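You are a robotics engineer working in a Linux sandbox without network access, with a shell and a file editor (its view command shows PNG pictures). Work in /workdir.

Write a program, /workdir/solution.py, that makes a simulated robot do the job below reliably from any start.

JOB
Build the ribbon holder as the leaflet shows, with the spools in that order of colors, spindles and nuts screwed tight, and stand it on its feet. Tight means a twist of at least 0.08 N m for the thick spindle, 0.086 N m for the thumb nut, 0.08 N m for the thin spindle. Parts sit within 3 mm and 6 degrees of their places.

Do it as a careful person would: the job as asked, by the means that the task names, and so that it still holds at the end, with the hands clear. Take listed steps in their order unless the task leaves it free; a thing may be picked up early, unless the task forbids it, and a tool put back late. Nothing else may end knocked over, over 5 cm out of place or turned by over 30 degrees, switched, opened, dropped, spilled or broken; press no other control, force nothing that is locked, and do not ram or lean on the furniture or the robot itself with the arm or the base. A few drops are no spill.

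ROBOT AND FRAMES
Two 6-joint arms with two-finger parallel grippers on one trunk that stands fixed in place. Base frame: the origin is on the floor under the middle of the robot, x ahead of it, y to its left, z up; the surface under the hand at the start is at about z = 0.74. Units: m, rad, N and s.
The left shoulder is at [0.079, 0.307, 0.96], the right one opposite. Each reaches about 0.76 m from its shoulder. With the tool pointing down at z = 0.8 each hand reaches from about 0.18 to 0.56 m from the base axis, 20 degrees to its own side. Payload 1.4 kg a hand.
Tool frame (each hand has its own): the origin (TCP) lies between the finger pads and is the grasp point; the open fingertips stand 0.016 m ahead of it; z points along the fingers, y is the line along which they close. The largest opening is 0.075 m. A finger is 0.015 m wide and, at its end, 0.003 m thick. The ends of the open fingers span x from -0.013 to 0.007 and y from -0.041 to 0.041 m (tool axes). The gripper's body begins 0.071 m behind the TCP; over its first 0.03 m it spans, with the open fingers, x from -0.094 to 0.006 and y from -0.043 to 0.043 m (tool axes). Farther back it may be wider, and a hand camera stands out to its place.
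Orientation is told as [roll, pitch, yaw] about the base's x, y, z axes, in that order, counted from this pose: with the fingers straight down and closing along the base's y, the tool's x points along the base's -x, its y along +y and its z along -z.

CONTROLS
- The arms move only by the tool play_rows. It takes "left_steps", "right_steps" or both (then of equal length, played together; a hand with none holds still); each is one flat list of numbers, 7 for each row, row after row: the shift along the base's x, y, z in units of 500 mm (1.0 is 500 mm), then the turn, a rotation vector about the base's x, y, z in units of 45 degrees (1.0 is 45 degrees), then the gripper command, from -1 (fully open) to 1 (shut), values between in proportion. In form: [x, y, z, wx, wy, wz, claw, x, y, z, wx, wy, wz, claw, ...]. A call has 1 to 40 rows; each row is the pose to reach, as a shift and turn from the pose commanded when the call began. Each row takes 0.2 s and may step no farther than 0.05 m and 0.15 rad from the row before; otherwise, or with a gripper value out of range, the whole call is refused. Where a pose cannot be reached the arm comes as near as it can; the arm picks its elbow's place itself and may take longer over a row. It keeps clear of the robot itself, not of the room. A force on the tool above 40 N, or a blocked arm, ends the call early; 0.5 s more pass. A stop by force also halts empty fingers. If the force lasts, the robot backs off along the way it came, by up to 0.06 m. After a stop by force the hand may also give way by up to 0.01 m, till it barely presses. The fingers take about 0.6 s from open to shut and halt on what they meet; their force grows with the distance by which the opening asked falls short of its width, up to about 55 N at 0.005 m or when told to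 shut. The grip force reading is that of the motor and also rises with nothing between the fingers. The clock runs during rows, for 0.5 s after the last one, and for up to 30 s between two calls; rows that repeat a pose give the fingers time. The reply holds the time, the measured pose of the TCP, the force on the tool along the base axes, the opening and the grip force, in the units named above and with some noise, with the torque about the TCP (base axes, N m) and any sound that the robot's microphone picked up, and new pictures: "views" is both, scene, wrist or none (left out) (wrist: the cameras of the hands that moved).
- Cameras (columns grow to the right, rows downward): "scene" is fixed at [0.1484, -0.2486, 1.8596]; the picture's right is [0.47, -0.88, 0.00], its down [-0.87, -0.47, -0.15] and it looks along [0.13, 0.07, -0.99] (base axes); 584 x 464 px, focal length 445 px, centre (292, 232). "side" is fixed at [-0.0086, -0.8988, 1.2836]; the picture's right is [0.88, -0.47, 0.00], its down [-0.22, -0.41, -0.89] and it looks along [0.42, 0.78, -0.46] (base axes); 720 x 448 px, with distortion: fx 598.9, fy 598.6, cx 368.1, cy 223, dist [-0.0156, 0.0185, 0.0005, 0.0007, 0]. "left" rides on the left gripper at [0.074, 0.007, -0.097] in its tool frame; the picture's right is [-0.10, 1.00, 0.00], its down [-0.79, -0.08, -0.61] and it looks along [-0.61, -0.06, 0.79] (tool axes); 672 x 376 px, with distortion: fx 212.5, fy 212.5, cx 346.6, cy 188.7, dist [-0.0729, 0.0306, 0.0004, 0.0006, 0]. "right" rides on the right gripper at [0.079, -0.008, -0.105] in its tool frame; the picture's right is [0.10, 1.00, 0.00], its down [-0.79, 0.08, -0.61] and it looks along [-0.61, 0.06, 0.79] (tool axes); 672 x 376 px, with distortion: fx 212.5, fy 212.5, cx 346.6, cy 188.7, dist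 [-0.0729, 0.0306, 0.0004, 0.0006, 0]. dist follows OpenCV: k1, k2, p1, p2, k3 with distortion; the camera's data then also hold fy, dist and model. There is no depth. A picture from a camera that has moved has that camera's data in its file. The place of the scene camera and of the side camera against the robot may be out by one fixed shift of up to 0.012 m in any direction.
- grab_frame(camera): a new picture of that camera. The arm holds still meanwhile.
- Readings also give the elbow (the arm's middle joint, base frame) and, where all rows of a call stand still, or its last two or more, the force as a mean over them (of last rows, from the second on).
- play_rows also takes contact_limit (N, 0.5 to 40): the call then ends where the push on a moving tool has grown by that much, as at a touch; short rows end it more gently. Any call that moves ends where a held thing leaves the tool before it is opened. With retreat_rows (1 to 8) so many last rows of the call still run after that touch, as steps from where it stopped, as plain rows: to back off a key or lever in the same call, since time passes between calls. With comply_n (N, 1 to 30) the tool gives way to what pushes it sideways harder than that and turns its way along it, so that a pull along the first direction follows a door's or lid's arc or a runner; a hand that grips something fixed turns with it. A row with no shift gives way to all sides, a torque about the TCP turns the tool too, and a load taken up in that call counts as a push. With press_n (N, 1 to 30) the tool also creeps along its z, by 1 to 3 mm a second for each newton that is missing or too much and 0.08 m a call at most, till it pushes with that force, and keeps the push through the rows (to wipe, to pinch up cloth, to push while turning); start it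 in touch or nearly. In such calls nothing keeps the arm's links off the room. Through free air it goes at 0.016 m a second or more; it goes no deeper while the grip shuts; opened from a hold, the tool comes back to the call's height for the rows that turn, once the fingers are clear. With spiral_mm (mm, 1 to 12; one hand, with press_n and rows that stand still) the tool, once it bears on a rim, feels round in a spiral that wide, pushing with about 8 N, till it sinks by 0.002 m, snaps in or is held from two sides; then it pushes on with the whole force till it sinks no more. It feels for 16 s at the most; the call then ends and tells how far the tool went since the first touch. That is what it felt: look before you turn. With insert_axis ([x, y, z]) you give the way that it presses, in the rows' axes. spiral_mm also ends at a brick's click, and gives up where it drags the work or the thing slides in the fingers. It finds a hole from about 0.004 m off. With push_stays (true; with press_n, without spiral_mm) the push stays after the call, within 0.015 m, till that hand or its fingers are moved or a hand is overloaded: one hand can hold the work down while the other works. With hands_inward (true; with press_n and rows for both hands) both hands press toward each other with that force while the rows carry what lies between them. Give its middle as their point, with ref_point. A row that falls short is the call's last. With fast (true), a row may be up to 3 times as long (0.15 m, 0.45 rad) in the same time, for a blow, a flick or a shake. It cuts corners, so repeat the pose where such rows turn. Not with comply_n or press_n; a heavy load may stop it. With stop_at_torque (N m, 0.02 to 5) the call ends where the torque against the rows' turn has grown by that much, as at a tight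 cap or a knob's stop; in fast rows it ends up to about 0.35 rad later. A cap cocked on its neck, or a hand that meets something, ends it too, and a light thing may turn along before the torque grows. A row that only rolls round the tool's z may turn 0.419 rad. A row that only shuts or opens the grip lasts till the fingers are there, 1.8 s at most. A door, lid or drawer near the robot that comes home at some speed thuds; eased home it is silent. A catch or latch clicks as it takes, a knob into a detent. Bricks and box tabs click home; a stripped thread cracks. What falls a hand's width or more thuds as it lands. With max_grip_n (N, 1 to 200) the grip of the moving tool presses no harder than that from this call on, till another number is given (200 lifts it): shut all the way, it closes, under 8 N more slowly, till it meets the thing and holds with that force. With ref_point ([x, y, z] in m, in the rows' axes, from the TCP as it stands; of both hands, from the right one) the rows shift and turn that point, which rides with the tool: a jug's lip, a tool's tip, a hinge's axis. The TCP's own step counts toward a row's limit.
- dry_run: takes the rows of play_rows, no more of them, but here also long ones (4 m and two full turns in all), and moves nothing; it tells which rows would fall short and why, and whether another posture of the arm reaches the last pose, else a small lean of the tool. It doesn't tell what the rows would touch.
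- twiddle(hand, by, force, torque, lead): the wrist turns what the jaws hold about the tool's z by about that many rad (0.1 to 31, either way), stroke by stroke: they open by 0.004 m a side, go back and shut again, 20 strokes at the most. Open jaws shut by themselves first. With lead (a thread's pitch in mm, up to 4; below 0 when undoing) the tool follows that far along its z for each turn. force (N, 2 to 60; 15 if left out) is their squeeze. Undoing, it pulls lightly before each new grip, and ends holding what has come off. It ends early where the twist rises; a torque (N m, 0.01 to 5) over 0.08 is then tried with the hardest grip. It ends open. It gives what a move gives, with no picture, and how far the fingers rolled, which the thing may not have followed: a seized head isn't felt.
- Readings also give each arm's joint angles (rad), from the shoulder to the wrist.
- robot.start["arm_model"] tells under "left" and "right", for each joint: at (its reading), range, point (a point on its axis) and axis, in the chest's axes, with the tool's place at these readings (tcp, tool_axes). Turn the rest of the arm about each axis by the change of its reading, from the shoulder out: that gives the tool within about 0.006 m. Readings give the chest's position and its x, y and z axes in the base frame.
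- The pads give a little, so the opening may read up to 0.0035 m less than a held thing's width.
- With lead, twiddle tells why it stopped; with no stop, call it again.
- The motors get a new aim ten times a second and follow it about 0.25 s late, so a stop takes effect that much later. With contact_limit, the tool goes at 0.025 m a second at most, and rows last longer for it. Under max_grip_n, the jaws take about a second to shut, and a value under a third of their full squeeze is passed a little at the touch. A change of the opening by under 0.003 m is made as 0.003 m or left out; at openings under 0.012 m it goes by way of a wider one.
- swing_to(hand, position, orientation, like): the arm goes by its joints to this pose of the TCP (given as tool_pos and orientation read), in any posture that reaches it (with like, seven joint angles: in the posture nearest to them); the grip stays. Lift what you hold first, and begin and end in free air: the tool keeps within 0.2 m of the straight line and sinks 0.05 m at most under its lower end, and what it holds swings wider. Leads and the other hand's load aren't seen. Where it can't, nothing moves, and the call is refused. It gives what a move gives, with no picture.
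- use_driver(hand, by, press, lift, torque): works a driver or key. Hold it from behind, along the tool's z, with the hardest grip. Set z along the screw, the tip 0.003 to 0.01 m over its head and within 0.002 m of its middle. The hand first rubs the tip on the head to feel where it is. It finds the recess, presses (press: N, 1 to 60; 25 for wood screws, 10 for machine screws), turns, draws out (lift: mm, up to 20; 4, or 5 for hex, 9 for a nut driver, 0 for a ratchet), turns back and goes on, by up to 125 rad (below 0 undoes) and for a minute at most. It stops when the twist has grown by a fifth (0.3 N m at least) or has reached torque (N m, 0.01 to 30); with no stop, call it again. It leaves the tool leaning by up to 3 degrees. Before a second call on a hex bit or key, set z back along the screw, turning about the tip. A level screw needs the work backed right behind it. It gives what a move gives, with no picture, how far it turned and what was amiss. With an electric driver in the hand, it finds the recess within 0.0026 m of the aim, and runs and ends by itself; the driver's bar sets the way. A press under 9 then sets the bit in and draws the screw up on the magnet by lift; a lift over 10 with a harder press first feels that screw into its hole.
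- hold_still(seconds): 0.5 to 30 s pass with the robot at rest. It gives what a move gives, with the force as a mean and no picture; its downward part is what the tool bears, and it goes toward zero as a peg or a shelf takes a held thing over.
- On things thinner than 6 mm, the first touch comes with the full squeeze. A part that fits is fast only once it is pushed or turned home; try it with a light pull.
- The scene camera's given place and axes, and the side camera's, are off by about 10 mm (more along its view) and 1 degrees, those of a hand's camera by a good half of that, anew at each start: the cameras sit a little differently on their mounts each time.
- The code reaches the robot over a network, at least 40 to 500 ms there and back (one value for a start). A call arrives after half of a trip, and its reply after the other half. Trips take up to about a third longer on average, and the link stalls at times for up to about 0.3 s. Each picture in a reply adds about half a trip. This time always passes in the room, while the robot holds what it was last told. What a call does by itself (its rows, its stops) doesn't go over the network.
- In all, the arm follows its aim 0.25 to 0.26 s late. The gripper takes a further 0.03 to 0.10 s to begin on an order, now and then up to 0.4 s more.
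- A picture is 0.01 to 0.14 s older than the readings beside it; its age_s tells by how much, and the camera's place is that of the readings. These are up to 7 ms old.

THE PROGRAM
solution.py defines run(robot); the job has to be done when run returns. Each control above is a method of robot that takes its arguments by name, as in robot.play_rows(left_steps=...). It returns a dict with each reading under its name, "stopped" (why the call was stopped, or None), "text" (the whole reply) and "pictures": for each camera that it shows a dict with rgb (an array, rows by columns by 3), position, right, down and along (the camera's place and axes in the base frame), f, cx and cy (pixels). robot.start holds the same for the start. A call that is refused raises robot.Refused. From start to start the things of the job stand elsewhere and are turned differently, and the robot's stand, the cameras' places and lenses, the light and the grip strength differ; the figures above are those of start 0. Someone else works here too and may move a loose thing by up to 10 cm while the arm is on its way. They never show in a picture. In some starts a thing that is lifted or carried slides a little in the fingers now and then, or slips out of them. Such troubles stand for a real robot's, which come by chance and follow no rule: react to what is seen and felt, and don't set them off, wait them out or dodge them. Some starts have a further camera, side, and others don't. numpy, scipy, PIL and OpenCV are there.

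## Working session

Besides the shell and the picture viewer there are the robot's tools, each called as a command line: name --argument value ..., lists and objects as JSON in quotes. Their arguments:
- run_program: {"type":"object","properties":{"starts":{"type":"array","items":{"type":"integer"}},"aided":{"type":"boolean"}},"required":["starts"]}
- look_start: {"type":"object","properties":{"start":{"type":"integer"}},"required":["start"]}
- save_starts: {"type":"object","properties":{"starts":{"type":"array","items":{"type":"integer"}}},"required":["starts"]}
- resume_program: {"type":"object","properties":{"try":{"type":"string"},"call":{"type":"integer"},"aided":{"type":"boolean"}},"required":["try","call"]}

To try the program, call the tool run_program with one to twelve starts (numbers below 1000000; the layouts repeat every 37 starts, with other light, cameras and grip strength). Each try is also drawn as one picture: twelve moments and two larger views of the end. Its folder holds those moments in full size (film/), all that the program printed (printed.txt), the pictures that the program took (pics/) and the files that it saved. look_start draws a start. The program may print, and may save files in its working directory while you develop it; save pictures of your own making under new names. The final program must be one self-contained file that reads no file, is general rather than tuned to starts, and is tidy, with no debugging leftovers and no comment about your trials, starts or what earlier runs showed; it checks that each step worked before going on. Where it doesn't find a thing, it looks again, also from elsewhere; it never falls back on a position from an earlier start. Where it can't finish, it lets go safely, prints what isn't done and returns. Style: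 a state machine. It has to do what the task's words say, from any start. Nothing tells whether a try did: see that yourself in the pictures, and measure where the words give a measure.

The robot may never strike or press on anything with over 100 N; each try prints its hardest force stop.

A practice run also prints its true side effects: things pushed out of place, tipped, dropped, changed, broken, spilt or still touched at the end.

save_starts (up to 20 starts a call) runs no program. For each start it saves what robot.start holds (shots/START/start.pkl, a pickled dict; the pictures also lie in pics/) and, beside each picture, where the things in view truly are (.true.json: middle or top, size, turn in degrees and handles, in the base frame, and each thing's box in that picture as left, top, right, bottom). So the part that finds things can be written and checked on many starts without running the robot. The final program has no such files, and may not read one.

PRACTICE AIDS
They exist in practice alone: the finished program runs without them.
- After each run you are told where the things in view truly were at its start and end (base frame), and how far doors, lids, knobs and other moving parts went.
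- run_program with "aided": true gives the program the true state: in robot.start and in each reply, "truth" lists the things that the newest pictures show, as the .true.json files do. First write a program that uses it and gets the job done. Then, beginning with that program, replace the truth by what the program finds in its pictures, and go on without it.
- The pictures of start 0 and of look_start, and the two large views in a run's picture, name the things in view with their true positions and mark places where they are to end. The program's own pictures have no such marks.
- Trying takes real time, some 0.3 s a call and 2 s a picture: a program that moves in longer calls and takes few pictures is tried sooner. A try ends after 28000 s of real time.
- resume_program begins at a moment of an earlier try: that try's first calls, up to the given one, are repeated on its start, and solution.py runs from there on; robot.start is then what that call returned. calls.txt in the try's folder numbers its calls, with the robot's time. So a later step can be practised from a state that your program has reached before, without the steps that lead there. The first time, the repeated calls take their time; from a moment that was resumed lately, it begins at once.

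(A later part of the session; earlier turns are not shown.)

run_program --starts '[264,277,224,231,235,237,239,242,243,248,252,258]'

```text
start 264: the program ran to its end; ended at 2460 s after 874 calls; force stops 0; side effects: none; picture: runs/043_start264/film.png
truly, at the start (base frame, m): threaded end panel middle [0.424, 0.036, 0.755], turned -91.0 degrees; broad ribbon spool middle [0.582, 0.318, 0.765], turned 103.0 degrees; broad ribbon spool middle [0.598, 0.232, 0.765], turned 59.0 degrees; broad ribbon spool middle [0.409, 0.399, 0.765], turned -106.0 degrees; narrow ribbon spool middle [0.49, 0.195, 0.759], turned -41.0 degrees; narrow ribbon spool middle [0.249, 0.169, 0.758], turned -113.0 degrees; narrow ribbon spool middle [0.374, 0.277, 0.759], turned -170.0 degrees; narrow ribbon spool middle [0.298, 0.28, 0.759], turned 15.0 degrees; narrow ribbon spool middle [0.331, 0.099, 0.759], turned 145.0 degrees; cross rail middle [0.305, -0.321, 0.815], turned -91.0 degrees; plain end panel middle [0.437, -0.265, 0.794], turned -91.0 degrees; thick spindle middle [0.308, -0.222, 0.822], turned -91.0 degrees; thumb nut middle [0.574, 0.031, 0.757], turned -55.0 degrees; thin spindle middle [0.307, -0.271, 0.822], turned -91.0 degrees; thumb nut middle [0.505, -0.043, 0.757], turned 126.0 degrees; ribbon holder project board middle [0.439, 0.035, 0.752], turned -91.0 degrees
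truly, at the end (base frame, m): threaded end panel middle [0.271, -0.182, 0.795], turned 91.0 degrees; broad ribbon spool middle [0.292, -0.142, 0.801], turned -88.0 degrees; broad ribbon spool middle [0.325, -0.141, 0.8], turned -88.0 degrees; broad ribbon spool middle [0.358, -0.14, 0.8], turned 91.0 degrees; narrow ribbon spool middle [0.288, -0.222, 0.802], turned 89.0 degrees; narrow ribbon spool middle [0.308, -0.222, 0.802], turned 92.0 degrees; narrow ribbon spool middle [0.328, -0.221, 0.801], turned 91.0 degrees; narrow ribbon spool middle [0.349, -0.22, 0.801], turned -88.0 degrees; narrow ribbon spool middle [0.369, -0.22, 0.801], turned -89.0 degrees; cross rail middle [0.328, -0.182, 0.764], turned 91.0 degrees; plain end panel middle [0.387, -0.18, 0.794], turned 91.0 degrees; thick spindle middle [0.335, -0.141, 0.802], turned -89.0 degrees; thumb nut middle [0.402, -0.219, 0.802], turned 93.0 degrees; thin spindle middle [0.337, -0.221, 0.802], turned 91.0 degrees; thumb nut middle [0.4, -0.139, 0.801], turned -88.0 degrees
start_thread: the thin didn't go into its place.

start 277: the program ran to its end; ended at 2503 s after 913 calls; force stops 0; side effects: none; picture: runs/043_start277/film.png
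truly, at the start (base frame, m): threaded end panel middle [0.367, 0.042, 0.755], turned -93.0 degrees; broad ribbon spool middle [0.459, 0.437, 0.765], turned -46.0 degrees; broad ribbon spool middle [0.493, 0.219, 0.765], turned 55.0 degrees; broad ribbon spool middle [0.445, 0.311, 0.765], turned 11.0 degrees; narrow ribbon spool middle [0.205, -0.011, 0.759], turned -118.0 degrees; narrow ribbon spool middle [0.276, 0.37, 0.759], turned 121.0 degrees; narrow ribbon spool middle [0.356, 0.205, 0.759], turned 169.0 degrees; narrow ribbon spool middle [0.245, 0.264, 0.759], turned 20.0 degrees; narrow ribbon spool middle [0.362, 0.418, 0.759], turned 42.0 degrees; cross rail middle [0.238, -0.312, 0.815], turned -93.0 degrees; plain end panel middle [0.371, -0.259, 0.794], turned -93.0 degrees; thick spindle middle [0.244, -0.212, 0.822], turned -93.0 degrees; thumb nut middle [0.269, 0.132, 0.757], turned 15.0 degrees; thin spindle middle [0.24, -0.253, 0.822], turned -93.0 degrees; thumb nut middle [0.531, 0.077, 0.757], turned -37.0 degrees; ribbon holder project board middle [0.382, 0.041, 0.752], turned -93.0 degrees
truly, at the end (base frame, m): threaded end panel middle [0.286, -0.178, 0.795], turned 106.0 degrees; broad ribbon spool middle [0.297, -0.134, 0.801], turned 106.0 degrees; broad ribbon spool middle [0.329, -0.125, 0.801], turned 106.0 degrees; broad ribbon spool middle [0.361, -0.116, 0.801], turned 106.0 degrees; narrow ribbon spool middle [0.312, -0.212, 0.802], turned -75.0 degrees; narrow ribbon spool middle [0.332, -0.207, 0.802], turned 105.0 degrees; narrow ribbon spool middle [0.351, -0.201, 0.802], turned -75.0 degrees; narrow ribbon spool middle [0.37, -0.196, 0.802], turned -79.0 degrees; narrow ribbon spool middle [0.39, -0.19, 0.802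], turned -75.0 degrees; cross rail middle [0.342, -0.163, 0.764], turned 105.0 degrees; plain end panel middle [0.397, -0.147, 0.794], turned 106.0 degrees; thick spindle middle [0.337, -0.122, 0.802], turned -74.0 degrees; thumb nut middle [0.422, -0.181, 0.803], turned -74.0 degrees; thin spindle middle [0.359, -0.199, 0.803], turned -73.0 degrees; thumb nut middle [0.4, -0.104, 0.802], turned -74.0 degrees

start 224: the program ran to its end; ended at 2696 s after 882 calls; force stops 0; side effects: none; picture: runs/043_start224/film.png
truly, at the start (base frame, m): threaded end panel middle [0.485, 0.01, 0.755], turned -90.0 degrees; broad ribbon spool middle [0.563, 0.142, 0.765], turned 178.0 degrees; broad ribbon spool middle [0.31, 0.422, 0.765], turned 153.0 degrees; broad ribbon spool middle [0.441, 0.423, 0.765], turned -86.0 degrees; narrow ribbon spool middle [0.504, 0.222, 0.759], turned -145.0 degrees; narrow ribbon spool middle [0.534, 0.462, 0.756], turned 177.0 degrees; narrow ribbon spool middle [0.651, 0.234, 0.759], turned -97.0 degrees; narrow ribbon spool middle [0.41, 0.308, 0.759], turned 101.0 degrees; narrow ribbon spool middle [0.638, 0.1, 0.759], turned -169.0 degrees; cross rail middle [0.377, -0.351, 0.815], turned -90.0 degrees; plain end panel middle [0.507, -0.29, 0.794], turned -90.0 degrees; thick spindle middle [0.376, -0.251, 0.822], turned -90.0 degrees; thumb nut middle [0.447, -0.22, 0.757], turned -155.0 degrees; thin spindle middle [0.377, -0.301, 0.822], turned -90.0 degrees; thumb nut middle [0.345, 0.014, 0.757], turned 147.0 degrees; ribbon holder project board middle [0.5, 0.01, 0.752], turned -90.0 degrees
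truly, at the end (base frame, m): threaded end panel middle [0.339, -0.212, 0.795], turned 92.0 degrees; broad ribbon spool middle [0.361, -0.171, 0.801], turned -87.0 degrees; broad ribbon spool middle [0.395, -0.17, 0.8], turned 91.0 degrees; broad ribbon spool middle [0.428, -0.169, 0.8], turned 93.0 degrees; narrow ribbon spool middle [0.358, -0.251, 0.802], turned 92.0 degrees; narrow ribbon spool middle [0.378, -0.25, 0.801], turned 90.0 degrees; narrow ribbon spool middle [0.398, -0.25, 0.801], turned 94.0 degrees; narrow ribbon spool middle [0.418, -0.249, 0.801], turned -88.0 degrees; narrow ribbon spool middle [0.438, -0.248, 0.801], turned -128.0 degrees; cross rail middle [0.397, -0.21, 0.764], turned 91.0 degrees; plain end panel middle [0.455, -0.209, 0.794], turned -88.0 degrees; thick spindle middle [0.403, -0.17, 0.802], turned -88.0 degrees; thumb nut middle [0.47, -0.247, 0.802], turned -89.0 degrees; thin spindle middle [0.405, -0.249, 0.802], turned 91.0 degrees; thumb nut middle [0.468, -0.168, 0.801], turned 92.0 degrees
take_part: the right hand can't get at the pink.

start 231: the program ran to its end; ended at 2548 s after 880 calls; force stops 0; side effects: none; picture: runs/043_start231/film.png
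truly, at the start (base frame, m): threaded end panel middle [0.488, 0.026, 0.755], turned -90.0 degrees; broad ribbon spool middle [0.622, 0.348, 0.765], turned -9.0 degrees; broad ribbon spool middle [0.351, 0.238, 0.765], turned 108.0 degrees; broad ribbon spool middle [0.404, 0.475, 0.763], turned -118.0 degrees; narrow ribbon spool middle [0.581, -0.013, 0.759], turned 1.0 degrees; narrow ribbon spool middle [0.348, 0.315, 0.759], turned 5.0 degrees; narrow ribbon spool middle [0.589, 0.176, 0.759], turned -84.0 degrees; narrow ribbon spool middle [0.621, 0.257, 0.759], turned -56.0 degrees; narrow ribbon spool middle [0.382, 0.116, 0.759], turned -101.0 degrees; cross rail middle [0.381, -0.335, 0.815], turned -90.0 degrees; plain end panel middle [0.51, -0.274, 0.794], turned -90.0 degrees; thick spindle middle [0.38, -0.235, 0.822], turned -90.0 degrees; thumb nut middle [0.293, 0.149, 0.748], turned -19.0 degrees; thin spindle middle [0.38, -0.285, 0.822], turned -90.0 degrees; thumb nut middle [0.424, -0.363, 0.757], turned -85.0 degrees; ribbon holder project board middle [0.503, 0.026, 0.752], turned -90.0 degrees
truly, at the end (base frame, m): threaded end panel middle [0.338, -0.202, 0.794], turned 92.0 degrees; broad ribbon spool middle [0.359, -0.162, 0.801], turned 92.0 degrees; broad ribbon spool middle [0.392, -0.16, 0.801], turned 91.0 degrees; broad ribbon spool middle [0.425, -0.16, 0.801], turned 92.0 degrees; narrow ribbon spool middle [0.355, -0.241, 0.801], turned 92.0 degrees; narrow ribbon spool middle [0.375, -0.241, 0.801], turned 94.0 degrees; narrow ribbon spool middle [0.395, -0.24, 0.801], turned -88.0 degrees; narrow ribbon spool middle [0.415, -0.24, 0.801], turned -88.0 degrees; narrow ribbon spool middle [0.435, -0.239, 0.801],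 turned 92.0 degrees; cross rail middle [0.396, -0.201, 0.763], turned 91.0 degrees; plain end panel middle [0.454, -0.199, 0.794], turned -88.0 degrees; thick spindle middle [0.401, -0.16, 0.802], turned -89.0 degrees; thumb nut middle [0.467, -0.158, 0.802], turned -88.0 degrees; thin spindle middle [0.404, -0.24, 0.802], turned 92.0 degrees; thumb nut middle [0.469, -0.238, 0.802], turned 90.0 degrees
place_holder: there is no free place for the pink.
take_part: the left arm was stopped: stopped in row 7 (left hand): the held thing left the tool; the commanded pose is now the measured one.

start 235: the program ran to its end; ended at 2628 s after 866 calls; force stops 0; side effects: none; picture: runs/043_start235/film.png
truly, at the start (base frame, m): threaded end panel middle [0.469, 0.078, 0.755], turned -91.0 degrees; broad ribbon spool middle [0.287, 0.244, 0.763], turned 158.0 degrees; broad ribbon spool middle [0.415, 0.469, 0.765], turned 1.0 degrees; broad ribbon spool middle [0.482, 0.379, 0.765], turned -103.0 degrees; narrow ribbon spool middle [0.349, 0.164, 0.759], turned 6.0 degrees; narrow ribbon spool middle [0.318, 0.519, 0.759], turned -1.0 degrees; narrow ribbon spool middle [0.578, 0.218, 0.759], turned 62.0 degrees; narrow ribbon spool middle [0.536, 0.522, 0.758], turned -180.0 degrees; narrow ribbon spool middle [0.603, 0.379, 0.759], turned 150.0 degrees; cross rail middle [0.351, -0.28, 0.815], turned -91.0 degrees; plain end panel middle [0.483, -0.223, 0.794], turned -91.0 degrees; thick spindle middle [0.354, -0.18, 0.822], turned -91.0 degrees; thumb nut middle [0.583, -0.007, 0.757], turned -2.0 degrees; thin spindle middle [0.353, -0.23, 0.822], turned -91.0 degrees; thumb nut middle [0.427, 0.212, 0.757], turned 14.0 degrees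; ribbon holder project board middle [0.484, 0.077, 0.752], turned -91.0 degrees
truly, at the end (base frame, m): threaded end panel middle [0.46, -0.119, 0.795], turned -120.0 degrees; broad ribbon spool middle [0.42, -0.142, 0.801], turned 64.0 degrees; broad ribbon spool middle [0.392, -0.125, 0.8], turned 60.0 degrees; broad ribbon spool middle [0.363, -0.109, 0.8], turned -121.0 degrees; narrow ribbon spool middle [0.465, -0.075, 0.802], turned -123.0 degrees; narrow ribbon spool middle [0.448, -0.066, 0.801], turned 58.0 degrees; narrow ribbon spool middle [0.43, -0.056, 0.801], turned -122.0 degrees; narrow ribbon spool middle [0.412, -0.045, 0.801], turned -120.0 degrees; narrow ribbon spool middle [0.395, -0.035, 0.801], turned 61.0 degrees; cross rail middle [0.41, -0.089, 0.764], turned -120.0 degrees; plain end panel middle [0.359, -0.06, 0.794], turned -120.0 degrees; thick spindle middle [0.383, -0.121, 0.802], turned -122.0 degrees; thumb nut middle [0.327, -0.088, 0.801], turned 55.0 degrees; thin spindle middle [0.423, -0.052, 0.802], turned 60.0 degrees; thumb nut middle [0.367, -0.019, 0.802], turned 60.0 degrees

start 237: the program ran to its end; ended at 2355 s after 859 calls; force stops 0; side effects: none; picture: runs/043_start237/film.png
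truly, at the start (base frame, m): threaded end panel middle [0.4, -0.046, 0.755], turned -91.0 degrees; broad ribbon spool middle [0.545, 0.091, 0.765], turned -117.0 degrees; broad ribbon spool middle [0.521, 0.006, 0.765], turned 79.0 degrees; broad ribbon spool middle [0.297, 0.266, 0.765], turned -33.0 degrees; narrow ribbon spool middle [0.417, 0.17, 0.759], turned 11.0 degrees; narrow ribbon spool middle [0.239, 0.36, 0.759], turned 102.0 degrees; narrow ribbon spool middle [0.454, 0.281, 0.759], turned -23.0 degrees; narrow ribbon spool middle [0.578, 0.253, 0.759], turned -79.0 degrees; narrow ribbon spool middle [0.364, 0.362, 0.759], turned 33.0 degrees; cross rail middle [0.281, -0.403, 0.815], turned -91.0 degrees; plain end panel middle [0.413, -0.346, 0.794], turned -91.0 degrees; thick spindle middle [0.284, -0.303, 0.822], turned -91.0 degrees; thumb nut middle [0.477, -0.385, 0.757], turned 43.0 degrees; thin spindle middle [0.282, -0.353, 0.822], turned -91.0 degrees; thumb nut middle [0.496, -0.286, 0.757], turned -156.0 degrees; ribbon holder project board middle [0.415, -0.046, 0.752], turned -91.0 degrees
truly, at the end (base frame, m): threaded end panel middle [0.308, -0.208, 0.794], turned 107.0 degrees; broad ribbon spool middle [0.318, -0.163, 0.801], turned -70.0 degrees; broad ribbon spool middle [0.35, -0.155, 0.8], turned 104.0 degrees; broad ribbon spool middle [0.382, -0.145, 0.8], turned 105.0 degrees; narrow ribbon spool middle [0.335, -0.242, 0.801], turned -73.0 degrees; narrow ribbon spool middle [0.354, -0.236, 0.801], turned 107.0 degrees; narrow ribbon spool middle [0.373, -0.23, 0.801], turned -72.0 degrees; narrow ribbon spool middle [0.393, -0.225, 0.801], turned 106.0 degrees; narrow ribbon spool middle [0.412, -0.22, 0.801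], turned -73.0 degrees; cross rail middle [0.364, -0.193, 0.763], turned 106.0 degrees; plain end panel middle [0.42, -0.176, 0.794], turned -73.0 degrees; thick spindle middle [0.359, -0.152, 0.802], turned -73.0 degrees; thumb nut middle [0.444, -0.21, 0.802], turned 107.0 degrees; thin spindle middle [0.382, -0.228, 0.802], turned 106.0 degrees; thumb nut middle [0.426, -0.132, 0.801], turned 108.0 degrees
lay_on: the plain panel didn't go over the studs.
start_thread: the nut 1 didn't go into its place.
try_thread: the thread of the nut 1 didn't take.

start 239: the program ran to its end; ended at 2447 s after 829 calls; force stops 0; side effects: none; picture: runs/043_start239/film.png
truly, at the start (base frame, m): threaded end panel middle [0.405, -0.028, 0.755], turned -87.0 degrees; broad ribbon spool middle [0.466, 0.181, 0.765], turned 99.0 degrees; broad ribbon spool middle [0.512, 0.353, 0.765], turned 87.0 degrees; broad ribbon spool middle [0.326, 0.369, 0.765], turned -20.0 degrees; narrow ribbon spool middle [0.542, -0.094, 0.759], turned -66.0 degrees; narrow ribbon spool middle [0.242, 0.342, 0.759], turned -110.0 degrees; narrow ribbon spool middle [0.267, 0.131, 0.759], turned -175.0 degrees; narrow ribbon spool middle [0.436, 0.394, 0.759], turned -175.0 degrees; narrow ribbon spool middle [0.552, 0.038, 0.759], turned -105.0 degrees; cross rail middle [0.312, -0.393, 0.815], turned -87.0 degrees; plain end panel middle [0.439, -0.327, 0.794], turned -87.0 degrees; thick spindle middle [0.307, -0.293, 0.822], turned -87.0 degrees; thumb nut middle [0.347, -0.232, 0.757], turned -172.0 degrees; thin spindle middle [0.31, -0.343, 0.822], turned -87.0 degrees; thumb nut middle [0.488, 0.095, 0.757], turned 102.0 degrees; ribbon holder project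 board middle [0.42, -0.027, 0.752], turned -87.0 degrees
truly, at the end (base frame, m): threaded end panel middle [0.284, -0.165, 0.794], turned 109.0 degrees; broad ribbon spool middle [0.293, -0.12, 0.801], turned -71.0 degrees; broad ribbon spool middle [0.324, -0.109, 0.801], turned -71.0 degrees; broad ribbon spool middle [0.355, -0.098, 0.801], turned -71.0 degrees; narrow ribbon spool middle [0.312, -0.197, 0.801], turned 109.0 degrees; narrow ribbon spool middle [0.331, -0.191, 0.801], turned 107.0 degrees; narrow ribbon spool middle [0.35, -0.185, 0.801], turned -72.0 degrees; narrow ribbon spool middle [0.369, -0.179, 0.801], turned 109.0 degrees; narrow ribbon spool middle [0.388, -0.172, 0.801], turned 108.0 degrees; cross rail middle [0.339, -0.147, 0.763], turned 108.0 degrees; plain end panel middle [0.394, -0.128, 0.794], turned -71.0 degrees; thick spindle middle [0.333, -0.106, 0.802], turned -71.0 degrees; thumb nut middle [0.395, -0.085, 0.802], turned 109.0 degrees; thin spindle middle [0.358, -0.182, 0.802], turned 108.0 degrees; thumb nut middle [0.42, -0.161, 0.802], turned -71.0 degrees
place_holder: the holder didn't come along: stopped in row 8 (right hand): the held thing left the tool; the commanded pose is now the measured one.

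start 242: the program ran to its end; ended at 2422 s after 827 calls; force stops 0; side effects: none; picture: runs/043_start242/film.png
truly, at the start (base frame, m): threaded end panel middle [0.416, 0.011, 0.755], turned -93.0 degrees; broad ribbon spool middle [0.524, 0.097, 0.765], turned -118.0 degrees; broad ribbon spool middle [0.528, 0.196, 0.765], turned -95.0 degrees; broad ribbon spool middle [0.443, 0.222, 0.765], turned -3.0 degrees; narrow ribbon spool middle [0.236, 0.001, 0.758], turned -102.0 degrees; narrow ribbon spool middle [0.273, 0.446, 0.759], turned -108.0 degrees; narrow ribbon spool middle [0.256, 0.231, 0.759], turned -164.0 degrees; narrow ribbon spool middle [0.297, 0.075, 0.759], turned -27.0 degrees; narrow ribbon spool middle [0.312, -0.02, 0.759], turned 71.0 degrees; cross rail middle [0.286, -0.342, 0.815], turned -93.0 degrees; plain end panel middle [0.419, -0.29, 0.794], turned -93.0 degrees; thick spindle middle [0.292, -0.243, 0.822], turned -93.0 degrees; thumb nut middle [0.571, 0.013, 0.757], turned 82.0 degrees; thin spindle middle [0.289, -0.293, 0.822], turned -93.0 degrees; thumb nut middle [0.482, -0.203, 0.757], turned -143.0 degrees; ribbon holder project board middle [0.431, 0.01, 0.752], turned -93.0 degrees
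truly, at the end (base frame, m): threaded end panel middle [0.318, -0.168, 0.796], turned 107.0 degrees; broad ribbon spool middle [0.328, -0.123, 0.801], turned 107.0 degrees; broad ribbon spool middle [0.36, -0.113, 0.801], turned 107.0 degrees; broad ribbon spool middle [0.391, -0.103, 0.8], turned -70.0 degrees; narrow ribbon spool middle [0.346, -0.201, 0.803], turned -78.0 degrees; narrow ribbon spool middle [0.365, -0.195, 0.803], turned -178.0 degrees; narrow ribbon spool middle [0.384, -0.19, 0.802], turned -73.0 degrees; narrow ribbon spool middle [0.403, -0.183, 0.802], turned -68.0 degrees; narrow ribbon spool middle [0.422, -0.177, 0.802], turned -73.0 degrees; cross rail middle [0.374, -0.152, 0.764], turned 107.0 degrees; plain end panel middle [0.429, -0.134, 0.794], turned 107.0 degrees; thick spindle middle [0.369, -0.111, 0.802], turned -75.0 degrees; thumb nut middle [0.454, -0.168, 0.803], turned 108.0 degrees; thin spindle middle [0.392, -0.187, 0.804], turned -73.0 degrees; thumb nut middle [0.431, -0.091, 0.801], turned 106.0 degrees

start 243: the program ran to its end; ended at 2581 s after 884 calls; force stops 0; side effects: none; picture: runs/043_start243/film.png
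truly, at the start (base frame, m): threaded end panel middle [0.434, -0.002, 0.755], turned -90.0 degrees; broad ribbon spool middle [0.494, 0.404, 0.765], turned 69.0 degrees; broad ribbon spool middle [0.583, 0.366, 0.765], turned -61.0 degrees; broad ribbon spool middle [0.342, 0.396, 0.765], turned 28.0 degrees; narrow ribbon spool middle [0.452, 0.196, 0.759], turned -76.0 degrees; narrow ribbon spool middle [0.536, 0.133, 0.759], turned -173.0 degrees; narrow ribbon spool middle [0.548, 0.252, 0.759], turned -28.0 degrees; narrow ribbon spool middle [0.25, 0.337, 0.756], turned 106.0 degrees; narrow ribbon spool middle [0.315, 0.049, 0.759], turned -16.0 degrees; cross rail middle [0.322, -0.361, 0.815], turned -90.0 degrees; plain end panel middle [0.453, -0.302, 0.794], turned -90.0 degrees; thick spindle middle [0.323, -0.261, 0.822], turned -90.0 degrees; thumb nut middle [0.404, -0.13, 0.757], turned 117.0 degrees; thin spindle middle [0.323, -0.311, 0.822], turned -90.0 degrees; thumb nut middle [0.588, 0.008, 0.757], turned 103.0 degrees; ribbon holder project board middle [0.449, -0.002, 0.752], turned -90.0 degrees
truly, at the end (base frame, m): threaded end panel middle [0.284, -0.229, 0.794], turned 91.0 degrees; broad ribbon spool middle [0.306, -0.188, 0.801], turned -89.0 degrees; broad ribbon spool middle [0.339, -0.188, 0.801], turned -89.0 degrees; broad ribbon spool middle [0.372, -0.187, 0.801], turned -90.0 degrees; narrow ribbon spool middle [0.3, -0.268, 0.801], turned 91.0 degrees; narrow ribbon spool middle [0.32, -0.269, 0.801], turned -89.0 degrees; narrow ribbon spool middle [0.34, -0.268, 0.801], turned 91.0 degrees; narrow ribbon spool middle [0.36, -0.268, 0.801], turned -89.0 degrees; narrow ribbon spool middle [0.381, -0.267, 0.801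], turned 91.0 degrees; cross rail middle [0.342, -0.228, 0.763], turned 90.0 degrees; plain end panel middle [0.4, -0.228, 0.794], turned 91.0 degrees; thick spindle middle [0.348, -0.188, 0.802], turned 90.0 degrees; thumb nut middle [0.414, -0.267, 0.802], turned 91.0 degrees; thin spindle middle [0.349, -0.268, 0.802], turned 91.0 degrees; thumb nut middle [0.414, -0.187, 0.802], turned 91.0 degrees
start_thread: the right arm was stopped: stopped in row 6 (right hand): the held thing left the tool; the commanded pose is now the measured one.
check_part: the nut 2 is not at its place.

start 248: the program ran to its end; ended at 2305 s after 813 calls; force stops 0; side effects: none; picture: runs/043_start248/film.png
truly, at the start (base frame, m): threaded end panel middle [0.476, -0.034, 0.755], turned -92.0 degrees; broad ribbon spool middle [0.493, 0.118, 0.765], turned -63.0 degrees; broad ribbon spool middle [0.565, -0.023, 0.765], turned -97.0 degrees; broad ribbon spool middle [0.431, 0.353, 0.765], turned -143.0 degrees; narrow ribbon spool middle [0.622, 0.343, 0.759], turned -61.0 degrees; narrow ribbon spool middle [0.298, 0.196, 0.756], turned 91.0 degrees; narrow ribbon spool middle [0.603, 0.136, 0.759], turned 79.0 degrees; narrow ribbon spool middle [0.335, 0.265, 0.759], turned 79.0 degrees; narrow ribbon spool middle [0.309, -0.084, 0.759], turned 171.0 degrees; cross rail middle [0.354, -0.39, 0.815], turned -92.0 degrees; plain end panel middle [0.486, -0.335, 0.794], turned -92.0 degrees; thick spindle middle [0.357, -0.29, 0.822], turned -92.0 degrees; thumb nut middle [0.557, -0.091, 0.757], turned 75.0 degrees; thin spindle middle [0.355, -0.34, 0.822], turned -92.0 degrees; thumb nut middle [0.392, -0.041, 0.757], turned 96.0 degrees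; ribbon holder project board middle [0.491, -0.035, 0.752], turned -92.0 degrees
truly, at the end (base frame, m): threaded end panel middle [0.342, -0.161, 0.794], turned 93.0 degrees; broad ribbon spool middle [0.362, -0.12, 0.801], turned -87.0 degrees; broad ribbon spool middle [0.395, -0.118, 0.8], turned 92.0 degrees; broad ribbon spool middle [0.428, -0.117, 0.8], turned 93.0 degrees; narrow ribbon spool middle [0.36, -0.2, 0.801], turned 91.0 degrees; narrow ribbon spool middle [0.38, -0.199, 0.801], turned -87.0 degrees; narrow ribbon spool middle [0.4, -0.198, 0.801], turned -87.0 degrees; narrow ribbon spool middle [0.42, -0.197, 0.801], turned -92.0 degrees; narrow ribbon spool middle [0.44, -0.196, 0.801], turned -88.0 degrees; cross rail middle [0.399, -0.159, 0.764], turned 92.0 degrees; plain end panel middle [0.458, -0.156, 0.794], turned -87.0 degrees; thick spindle middle [0.405, -0.118, 0.802], turned -87.0 degrees; thumb nut middle [0.474, -0.194, 0.802], turned -87.0 degrees; thin spindle middle [0.409, -0.198, 0.802], turned 92.0 degrees; thumb nut middle [0.47, -0.114, 0.801], turned 95.0 degrees

start 252: the program ran to its end; ended at 2491 s after 809 calls; force stops 0; side effects: none; picture: runs/043_start252/film.png
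truly, at the start (base frame, m): threaded end panel middle [0.431, -0.062, 0.755], turned -89.0 degrees; broad ribbon spool middle [0.292, 0.258, 0.765], turned 169.0 degrees; broad ribbon spool middle [0.442, 0.385, 0.764], turned 93.0 degrees; broad ribbon spool middle [0.485, 0.124, 0.765], turned 4.0 degrees; narrow ribbon spool middle [0.354, 0.372, 0.759], turned -125.0 degrees; narrow ribbon spool middle [0.525, 0.325, 0.759], turned 117.0 degrees; narrow ribbon spool middle [0.405, 0.219, 0.759], turned 5.0 degrees; narrow ribbon spool middle [0.571, 0.118, 0.759], turned -85.0 degrees; narrow ribbon spool middle [0.316, -0.041, 0.759], turned -147.0 degrees; cross rail middle [0.326, -0.424, 0.815], turned -89.0 degrees; plain end panel middle [0.455, -0.362, 0.794], turned -89.0 degrees; thick spindle middle [0.325, -0.324, 0.822], turned -89.0 degrees; thumb nut middle [0.394, -0.3, 0.757], turned -14.0 degrees; thin spindle middle [0.326, -0.374, 0.822], turned -89.0 degrees; thumb nut middle [0.537, -0.154, 0.757], turned 115.0 degrees; ribbon holder project board middle [0.446, -0.062, 0.752], turned -89.0 degrees
truly, at the end (base frame, m): threaded end panel middle [0.286, -0.211, 0.796], turned 92.0 degrees; broad ribbon spool middle [0.307, -0.17, 0.801], turned 105.0 degrees; broad ribbon spool middle [0.34, -0.17, 0.801], turned -88.0 degrees; broad ribbon spool middle [0.373, -0.169, 0.8], turned -82.0 degrees; narrow ribbon spool middle [0.304, -0.25, 0.803], turned 91.0 degrees; narrow ribbon spool middle [0.324, -0.25, 0.803], turned -90.0 degrees; narrow ribbon spool middle [0.344, -0.249, 0.803], turned -88.0 degrees; narrow ribbon spool middle [0.364, -0.249, 0.802], turned -89.0 degrees; narrow ribbon spool middle [0.384, -0.248, 0.802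], turned 92.0 degrees; cross rail middle [0.343, -0.211, 0.764], turned 91.0 degrees; plain end panel middle [0.402, -0.208, 0.794], turned -88.0 degrees; thick spindle middle [0.35, -0.169, 0.802], turned -89.0 degrees; thumb nut middle [0.415, -0.167, 0.801], turned -88.0 degrees; thin spindle middle [0.352, -0.249, 0.804], turned 89.0 degrees; thumb nut middle [0.417, -0.247, 0.803], turned 94.0 degrees

start 258: the program ran to its end; ended at 2335 s after 858 calls; force stops 0; side effects: none; picture: runs/043_start258/film.png
truly, at the start (base frame, m): threaded end panel middle [0.461, 0.058, 0.755], turned -90.0 degrees; broad ribbon spool middle [0.33, 0.504, 0.764], turned 134.0 degrees; broad ribbon spool middle [0.455, 0.241, 0.765], turned -63.0 degrees; broad ribbon spool middle [0.43, 0.346, 0.765], turned 13.0 degrees; narrow ribbon spool middle [0.615, 0.368, 0.759], turned 169.0 degrees; narrow ribbon spool middle [0.547, 0.216, 0.759], turned 149.0 degrees; narrow ribbon spool middle [0.435, 0.443, 0.759], turned -13.0 degrees; narrow ribbon spool middle [0.629, 0.248, 0.759], turned -137.0 degrees; narrow ribbon spool middle [0.538, 0.364, 0.759], turned -145.0 degrees; cross rail middle [0.354, -0.303, 0.815], turned -90.0 degrees; plain end panel middle [0.483, -0.242, 0.794], turned -90.0 degrees; thick spindle middle [0.353, -0.203, 0.822], turned -90.0 degrees; thumb nut middle [0.317, 0.056, 0.757], turned -4.0 degrees; thin spindle middle [0.353, -0.253, 0.822], turned -90.0 degrees; thumb nut middle [0.312, 0.009, 0.757], turned -76.0 degrees; ribbon holder project board middle [0.476, 0.058, 0.752], turned -90.0 degrees
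truly, at the end (base frame, m): threaded end panel middle [0.314, -0.17, 0.794], turned 91.0 degrees; broad ribbon spool middle [0.336, -0.129, 0.801], turned -88.0 degrees; broad ribbon spool middle [0.369, -0.129, 0.8], turned 91.0 degrees; broad ribbon spool middle [0.402, -0.128, 0.8], turned -89.0 degrees; narrow ribbon spool middle [0.33, -0.209, 0.801], turned 96.0 degrees; narrow ribbon spool middle [0.35, -0.209, 0.801], turned 107.0 degrees; narrow ribbon spool middle [0.37, -0.209, 0.801], turned -84.0 degrees; narrow ribbon spool middle [0.39, -0.208, 0.801], turned 91.0 degrees; narrow ribbon spool middle [0.41, -0.208, 0.8], turned 118.0 degrees; cross rail middle [0.371, -0.17, 0.764], turned 90.0 degrees; plain end panel middle [0.43, -0.169, 0.794], turned -89.0 degrees; thick spindle middle [0.378, -0.129, 0.802], turned 90.0 degrees; thumb nut middle [0.443, -0.128, 0.801], turned -89.0 degrees; thin spindle middle [0.379, -0.208, 0.802], turned 90.0 degrees; thumb nut middle [0.444, -0.208, 0.801], turned -89.0 degrees
```

```bash
cd /workdir/runs; python3 - <<'E'
import cv2,glob,numpy as np
ims=[]
for s in [264,277,224,231,235,237,239,242,243,248,252,258]:
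    fs=sorted(glob.glob(f'043_start{s}/film/*'))
    if s==264: print(fs)
    im=cv2.imread(f'043_start{s}/film.png')
    f=[x for x in fs if x.endswith(('png','jpg'))]
    a=cv2.imread(f[11]); ims.append(cv2.putText(cv2.resize(a,(480,380)),str(s),(5,25),0,0.8,(0,255,255),2))
cv2.imwrite('/tmp/a.png',np.vstack([np.hstack(ims[i:i+4]) for i in (0,4,8)]))
E
grep -n "TROUBLE" -B16 -A8 043_start264/notes.txt | cut -c1-150; grep -n "TROUBLE.*nut 1 didn't go" -B16 -A16 043_start237/notes.txt | cut -c1-150;  grep -n "TROUBLE.*no free" -B8 -A14 043_start231/notes.txt | cut -c1-150
```

```text
['043_start264/film/00_0s.png', '043_start264/film/01_52s.png', '043_start264/film/02_107s.png', '043_start264/film/03_218s.png', '043_start264/film/04_370s.png', '043_start264/film/05_585s.png', '043_start264/film/06_861s.png', '043_start264/film/07_1066s.png', '043_start264/film/08_1314s.png', '043_start264/film/09_1708s.png', '043_start264/film/10_2103s.png', '043_start264/film/11_2460s.png']
89-=== call 225 time 683.0 cpu 110 NEXT start_thread ['thin']
90-  [227] gauge thin [ -3.   0. 100.] axis [ 0.0006  0.0054 -1.    ] 0.84/92 0.84/92
91-  [227] locate r threaded panel True [284.2 -54.  762.7] yaw -11.1 tilt [0.3 0.9] 0.93/190 
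92-  [229] settled [0.3 0.9 1.9] [0.  0.  0.2]
93-  [231] peck [-1.4 -4.8] sunk 3.9 landed [ 1.1 -1.5] drift [-0.8 -2.1]
94-  [233] peck [1.4 4.8] sunk 3.8 landed [3.  6.6] drift [-0.1 -1.2]
95-  [235] peck [0. 0.] sunk 0.2 landed [0.1 0.2] drift [ 0.  -1.1]
96-  [237] peck [-1. -1.] sunk -0.1 landed [-0.  -2.4] drift [ 0.5 -1.8]
97-  [239] peck [-1.5  0. ] sunk -0.4 landed [-1.4  0.8] drift [ 0.6 -1.4]
98-  [241] peck [ 1.5 -0.5] sunk -0.3 landed [1.3 3. ] drift [0.5 0.4]
99-  [243] peck [ 1.5 -0.5] sunk -0.0 landed [2.  0.1] drift [0.7 0.7]
100-  [245] peck [-1. -1.] sunk 0.2 landed [ 1.  -0.3] drift [1.7 1. ]
101-  [247] peck [-1.5 -1. ] sunk -0.7 landed [-2.2 -2. ] drift [1.4 0.5]
102-  [249] peck [-1. -1.] sunk -0.3 landed [-4.9 -2.3] drift [-0.6 -0.1]
103-  [251] peck [-1. -1.] sunk -0.2 landed [-1.5 -1.4] drift [-0.9 -0.3]
104-  [253] peck [0.  1.5] sunk 0.0 landed [0.9 2.8] drift [-0.4  0.3]
105:!!! [253] TROUBLE start_thread ['thin'] the thin didn't go into its place
106-=== call 253 time 772.6 cpu 114 NEXT recover ['thin']
107-=== call 253 time 772.6 cpu 114 NEXT try_thread ['thin']
108-   [255] SAYS ['taken']
109-  [255] lift 7.8 0.81/220
110-  [256] locate r threaded panel True [281.  -51.8 762.7] yaw -12.8 tilt [0.5 1. ] 0.84/220 
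111-=== call 256 time 781.1 cpu 118 NEXT tighten ['thin']
112-  [259] grip r thin t 784.6 [304.  -16.2 866.8] yaw -16.3 tilt [0.5 0.6] roll -109.1 aim-p [-1.7  0.  -4.1] open 12.7 F [1.1 3.1 0.9] Mz -0.02
113-  [261] stroke False t 794.9 [295.7  -9.4 863.8] yaw 115.8 tilt [2.7 1.8] roll 106.6 aim-p [  2.2  -2.5 -33.1] open 12.7 F [-1.3 -2.2 11.9] Mz 0.0
335-=== call 630 time 1742.2 cpu 195 NEXT start_thread ['nut 1']
336-  [632] gauge nut 1 [-3.9 -0.1  7. ] axis [-0.0022 -0.0005 -1.    ] 0.97/39 0.97/39
337-  [632] locate r threaded panel True [308.1 -30.7 762.1] yaw -121.4 tilt [-0.  1.] 0.80/167 
338-  [634] settled [-0.7 -0.9 -1.8] [-0.2  0.2  0.1]
339-  [636] peck [-2.  -4.6] sunk 6.5 landed [-0.7 -2.4] drift [-1.1 -1.3]
340-  [638] peck [2.  4.6] sunk 5.2 landed [4.5 6.3] drift [ 0.1 -0.4]
341-  [640] peck [0. 0.] sunk -4.2 landed [2.8 0.8] drift [ 1.5 -0. ]
342-  [642] peck [0. 0.] sunk -3.9 landed [-1.5  0.1] drift [0.8 0.1]
343-  [644] peck [0.5 0. ] sunk -3.9 landed [-0.8  2. ] drift [0.2 1. ]
344-  [646] peck [ 0.5 -0.5] sunk -3.9 landed [ 0.8 -0.7] drift [0.3 0.9]
345-  [648] peck [0.5 1. ] sunk -4.1 landed [-0.2 -1.3] drift [-0.  -0.2]
346-  [650] peck [0.5 1. ] sunk -4.2 landed [2.3 2.3] drift [0.8 0.4]
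347-  [652] peck [0.5 1. ] sunk -3.9 landed [0.9 0.7] drift [1.  0.3]
348-  [654] peck [-1.5 -1.5] sunk -4.4 landed [-2.  -1.3] drift [0.8 0.4]
349-  [656] peck [ 2.  -1.5] sunk -3.8 landed [ 1.  -2.2] drift [0.3 0. ]
350-  [658] peck [-0.5  0.5] sunk -4.3 landed [0.7 0.4] drift [ 0.9 -0. ]
351:!!! [658] TROUBLE start_thread ['nut 1'] the nut 1 didn't go into its place
352-=== call 658 time 1827.2 cpu 197 NEXT recover ['nut 1']
353-=== call 659 time 1829.0 cpu 197 NEXT try_thread ['nut 1']
354-   [661] SAYS ['taken']
355-  [661] lift -0.0 0.75/165
356-   [663] SAYS ['taken']
357-  [663] lift 0.4 0.69/173
358-!!! [663] TROUBLE try_thread ['nut 1'] the thread of the nut 1 didn't take
359-=== call 663 time 1838.1 cpu 209 NEXT recover ['nut 1']
360-=== call 664 time 1846.6 cpu 209 NEXT start_thread ['nut 1']
361-  [666] gauge nut 1 [-4.1 -0.1  7.2] axis [-0.0061  0.0002 -1.    ] 0.97/39 0.90/39
362-  [666] locate r threaded panel True [307.6 -33.8 761.9] yaw -122.8 tilt [0.1 1. ] 0.80/164 
363-  [669] settled [-0.9 -1.3  0.8] [ 0.   0.  -0.1]
364-  [671] peck [-2.2 -4.5] sunk 0.9 landed [-1.5 -3.7] drift [1.2 0.4]
365-  [673] peck [-1.   0.5] sunk 5.3 landed [-2.1 -0.2] drift [1.2 0.4]
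366-  [674] stroke False t 1879.4 [338.1 -59.3 905.2] yaw 107.5 tilt [-0.3  1.3] roll 107.2 aim-p [-2.1  0.9 -8.7] open 26.5 F [-0.7 -1.3  4.5] Mz 0.0
367-        
77-=== call 202 time 651.7 cpu 132 NEXT check_part ['thick']
78-  [205] locate r threaded panel True [388.4 -80.4 763.4] yaw -13.4 tilt [ 0.1 -0.5] 0.92/133 
79-  [207] locate r threaded panel True [387.1 -80.  761.4] yaw -12.9 tilt [-0.4  0.6] 0.45/92 0.35/94 0.91/112 
80-  [207] height thick 0.1 0.78/94 0.78/94
81-=== call 207 time 664.8 cpu 134 NEXT place_holder ['thin']
82-  [209] locate r threaded panel True [387.8 -79.6 761.4] yaw -13.0 tilt [0.5 1. ] 0.84/251 
83-  [212] locate r pink True [486.7 -78.  769. ] yaw 0.0 tilt [0. 0.]  
84-  [215] grip r pink t 690.1 [485.7 -82.1 764.6] yaw -45.0 tilt [-0.3  0.5] roll -103.1 aim-p [-0.6 -0.3 -0.5] open 49.3 F [-1.3 -0.8 -0.3] Mz -0.03
85:!!! [216] TROUBLE place_holder ['thin'] there is no free place for the pink
86-=== call 216 time 692.2 cpu 143 NEXT recover ['thin']
87-  [219] let go t 703.7 [487.  -81.7 772.9] yaw -45.0 tilt [ 0.2 -0.1] roll -103.2 aim-p [-1.2 -0.4 -8.4] open 68.3 F [-1.4 -1.2  0.5] Mz -0.02
88-=== call 220 time 706.1 cpu 143 NEXT place_holder ['thin']
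89-  [223] locate r threaded panel True [386.7 -78.2 761.5] yaw -12.6 tilt [0.5 0.9] 0.16/37 0.77/250 0.77/250 
90-  [227] grip r threaded panel t 723.1 [ 388.8 -121.1  885. ] yaw -57.4 tilt [0.5 0.7] roll -88.0 aim-p [ 0.5 -1.  -0.7] open 4.4 F [-1. -1.  0.] Mz
91-  [232] let go t 733.4 [ 369.1 -145.6  885. ] yaw -40.6 tilt [ 0.6 -0.1] roll -106.4 aim-p [-0.2 -2.9 -2.2] open 30.3 F [ 1.2  0.  -0.1] Mz 0.0
92-  [233] led to [ 356.7 -108.2  761. ] yaw 4.5 tilt [0. 0.] guess [ 353.4 -106.8  761. ] yaw 4.5 tilt [0. 0.]
93-  [236] locate r threaded panel True [ 354.2 -107.   762.5] yaw 5.0 tilt [0.4 0.9] 0.85/252 
94-=== call 236 time 740.9 cpu 145 NEXT take_part ['thin']
95-  [239] locate r thin True [ 370.6 -283.   763. ] yaw -0.0 tilt [-0.6  0.6] 0.76/123 0.71/122 
96-  [241] grip r thin t 754.5 [ 371.7 -284.8  865.2] yaw -75.1 tilt [-0.6  0.6] roll -94.1 aim-p [ 0.3 -0.1 -1.3] open 12.9 F [-1.2 -0.8  0.1] Mz 0.0
97-=== call 242 time 756.7 cpu 146 NEXT start_thread ['thin']
98-  [244] gauge thin [ -3.3  -1.1 101.7] axis [ 0.009   0.0091 -0.9999] 0.88/96 0.91/88
99-  [244] locate r threaded panel True [ 354.8 -106.1  763. ] yaw 4.6 tilt [0.5 0.9] 0.94/133 
```

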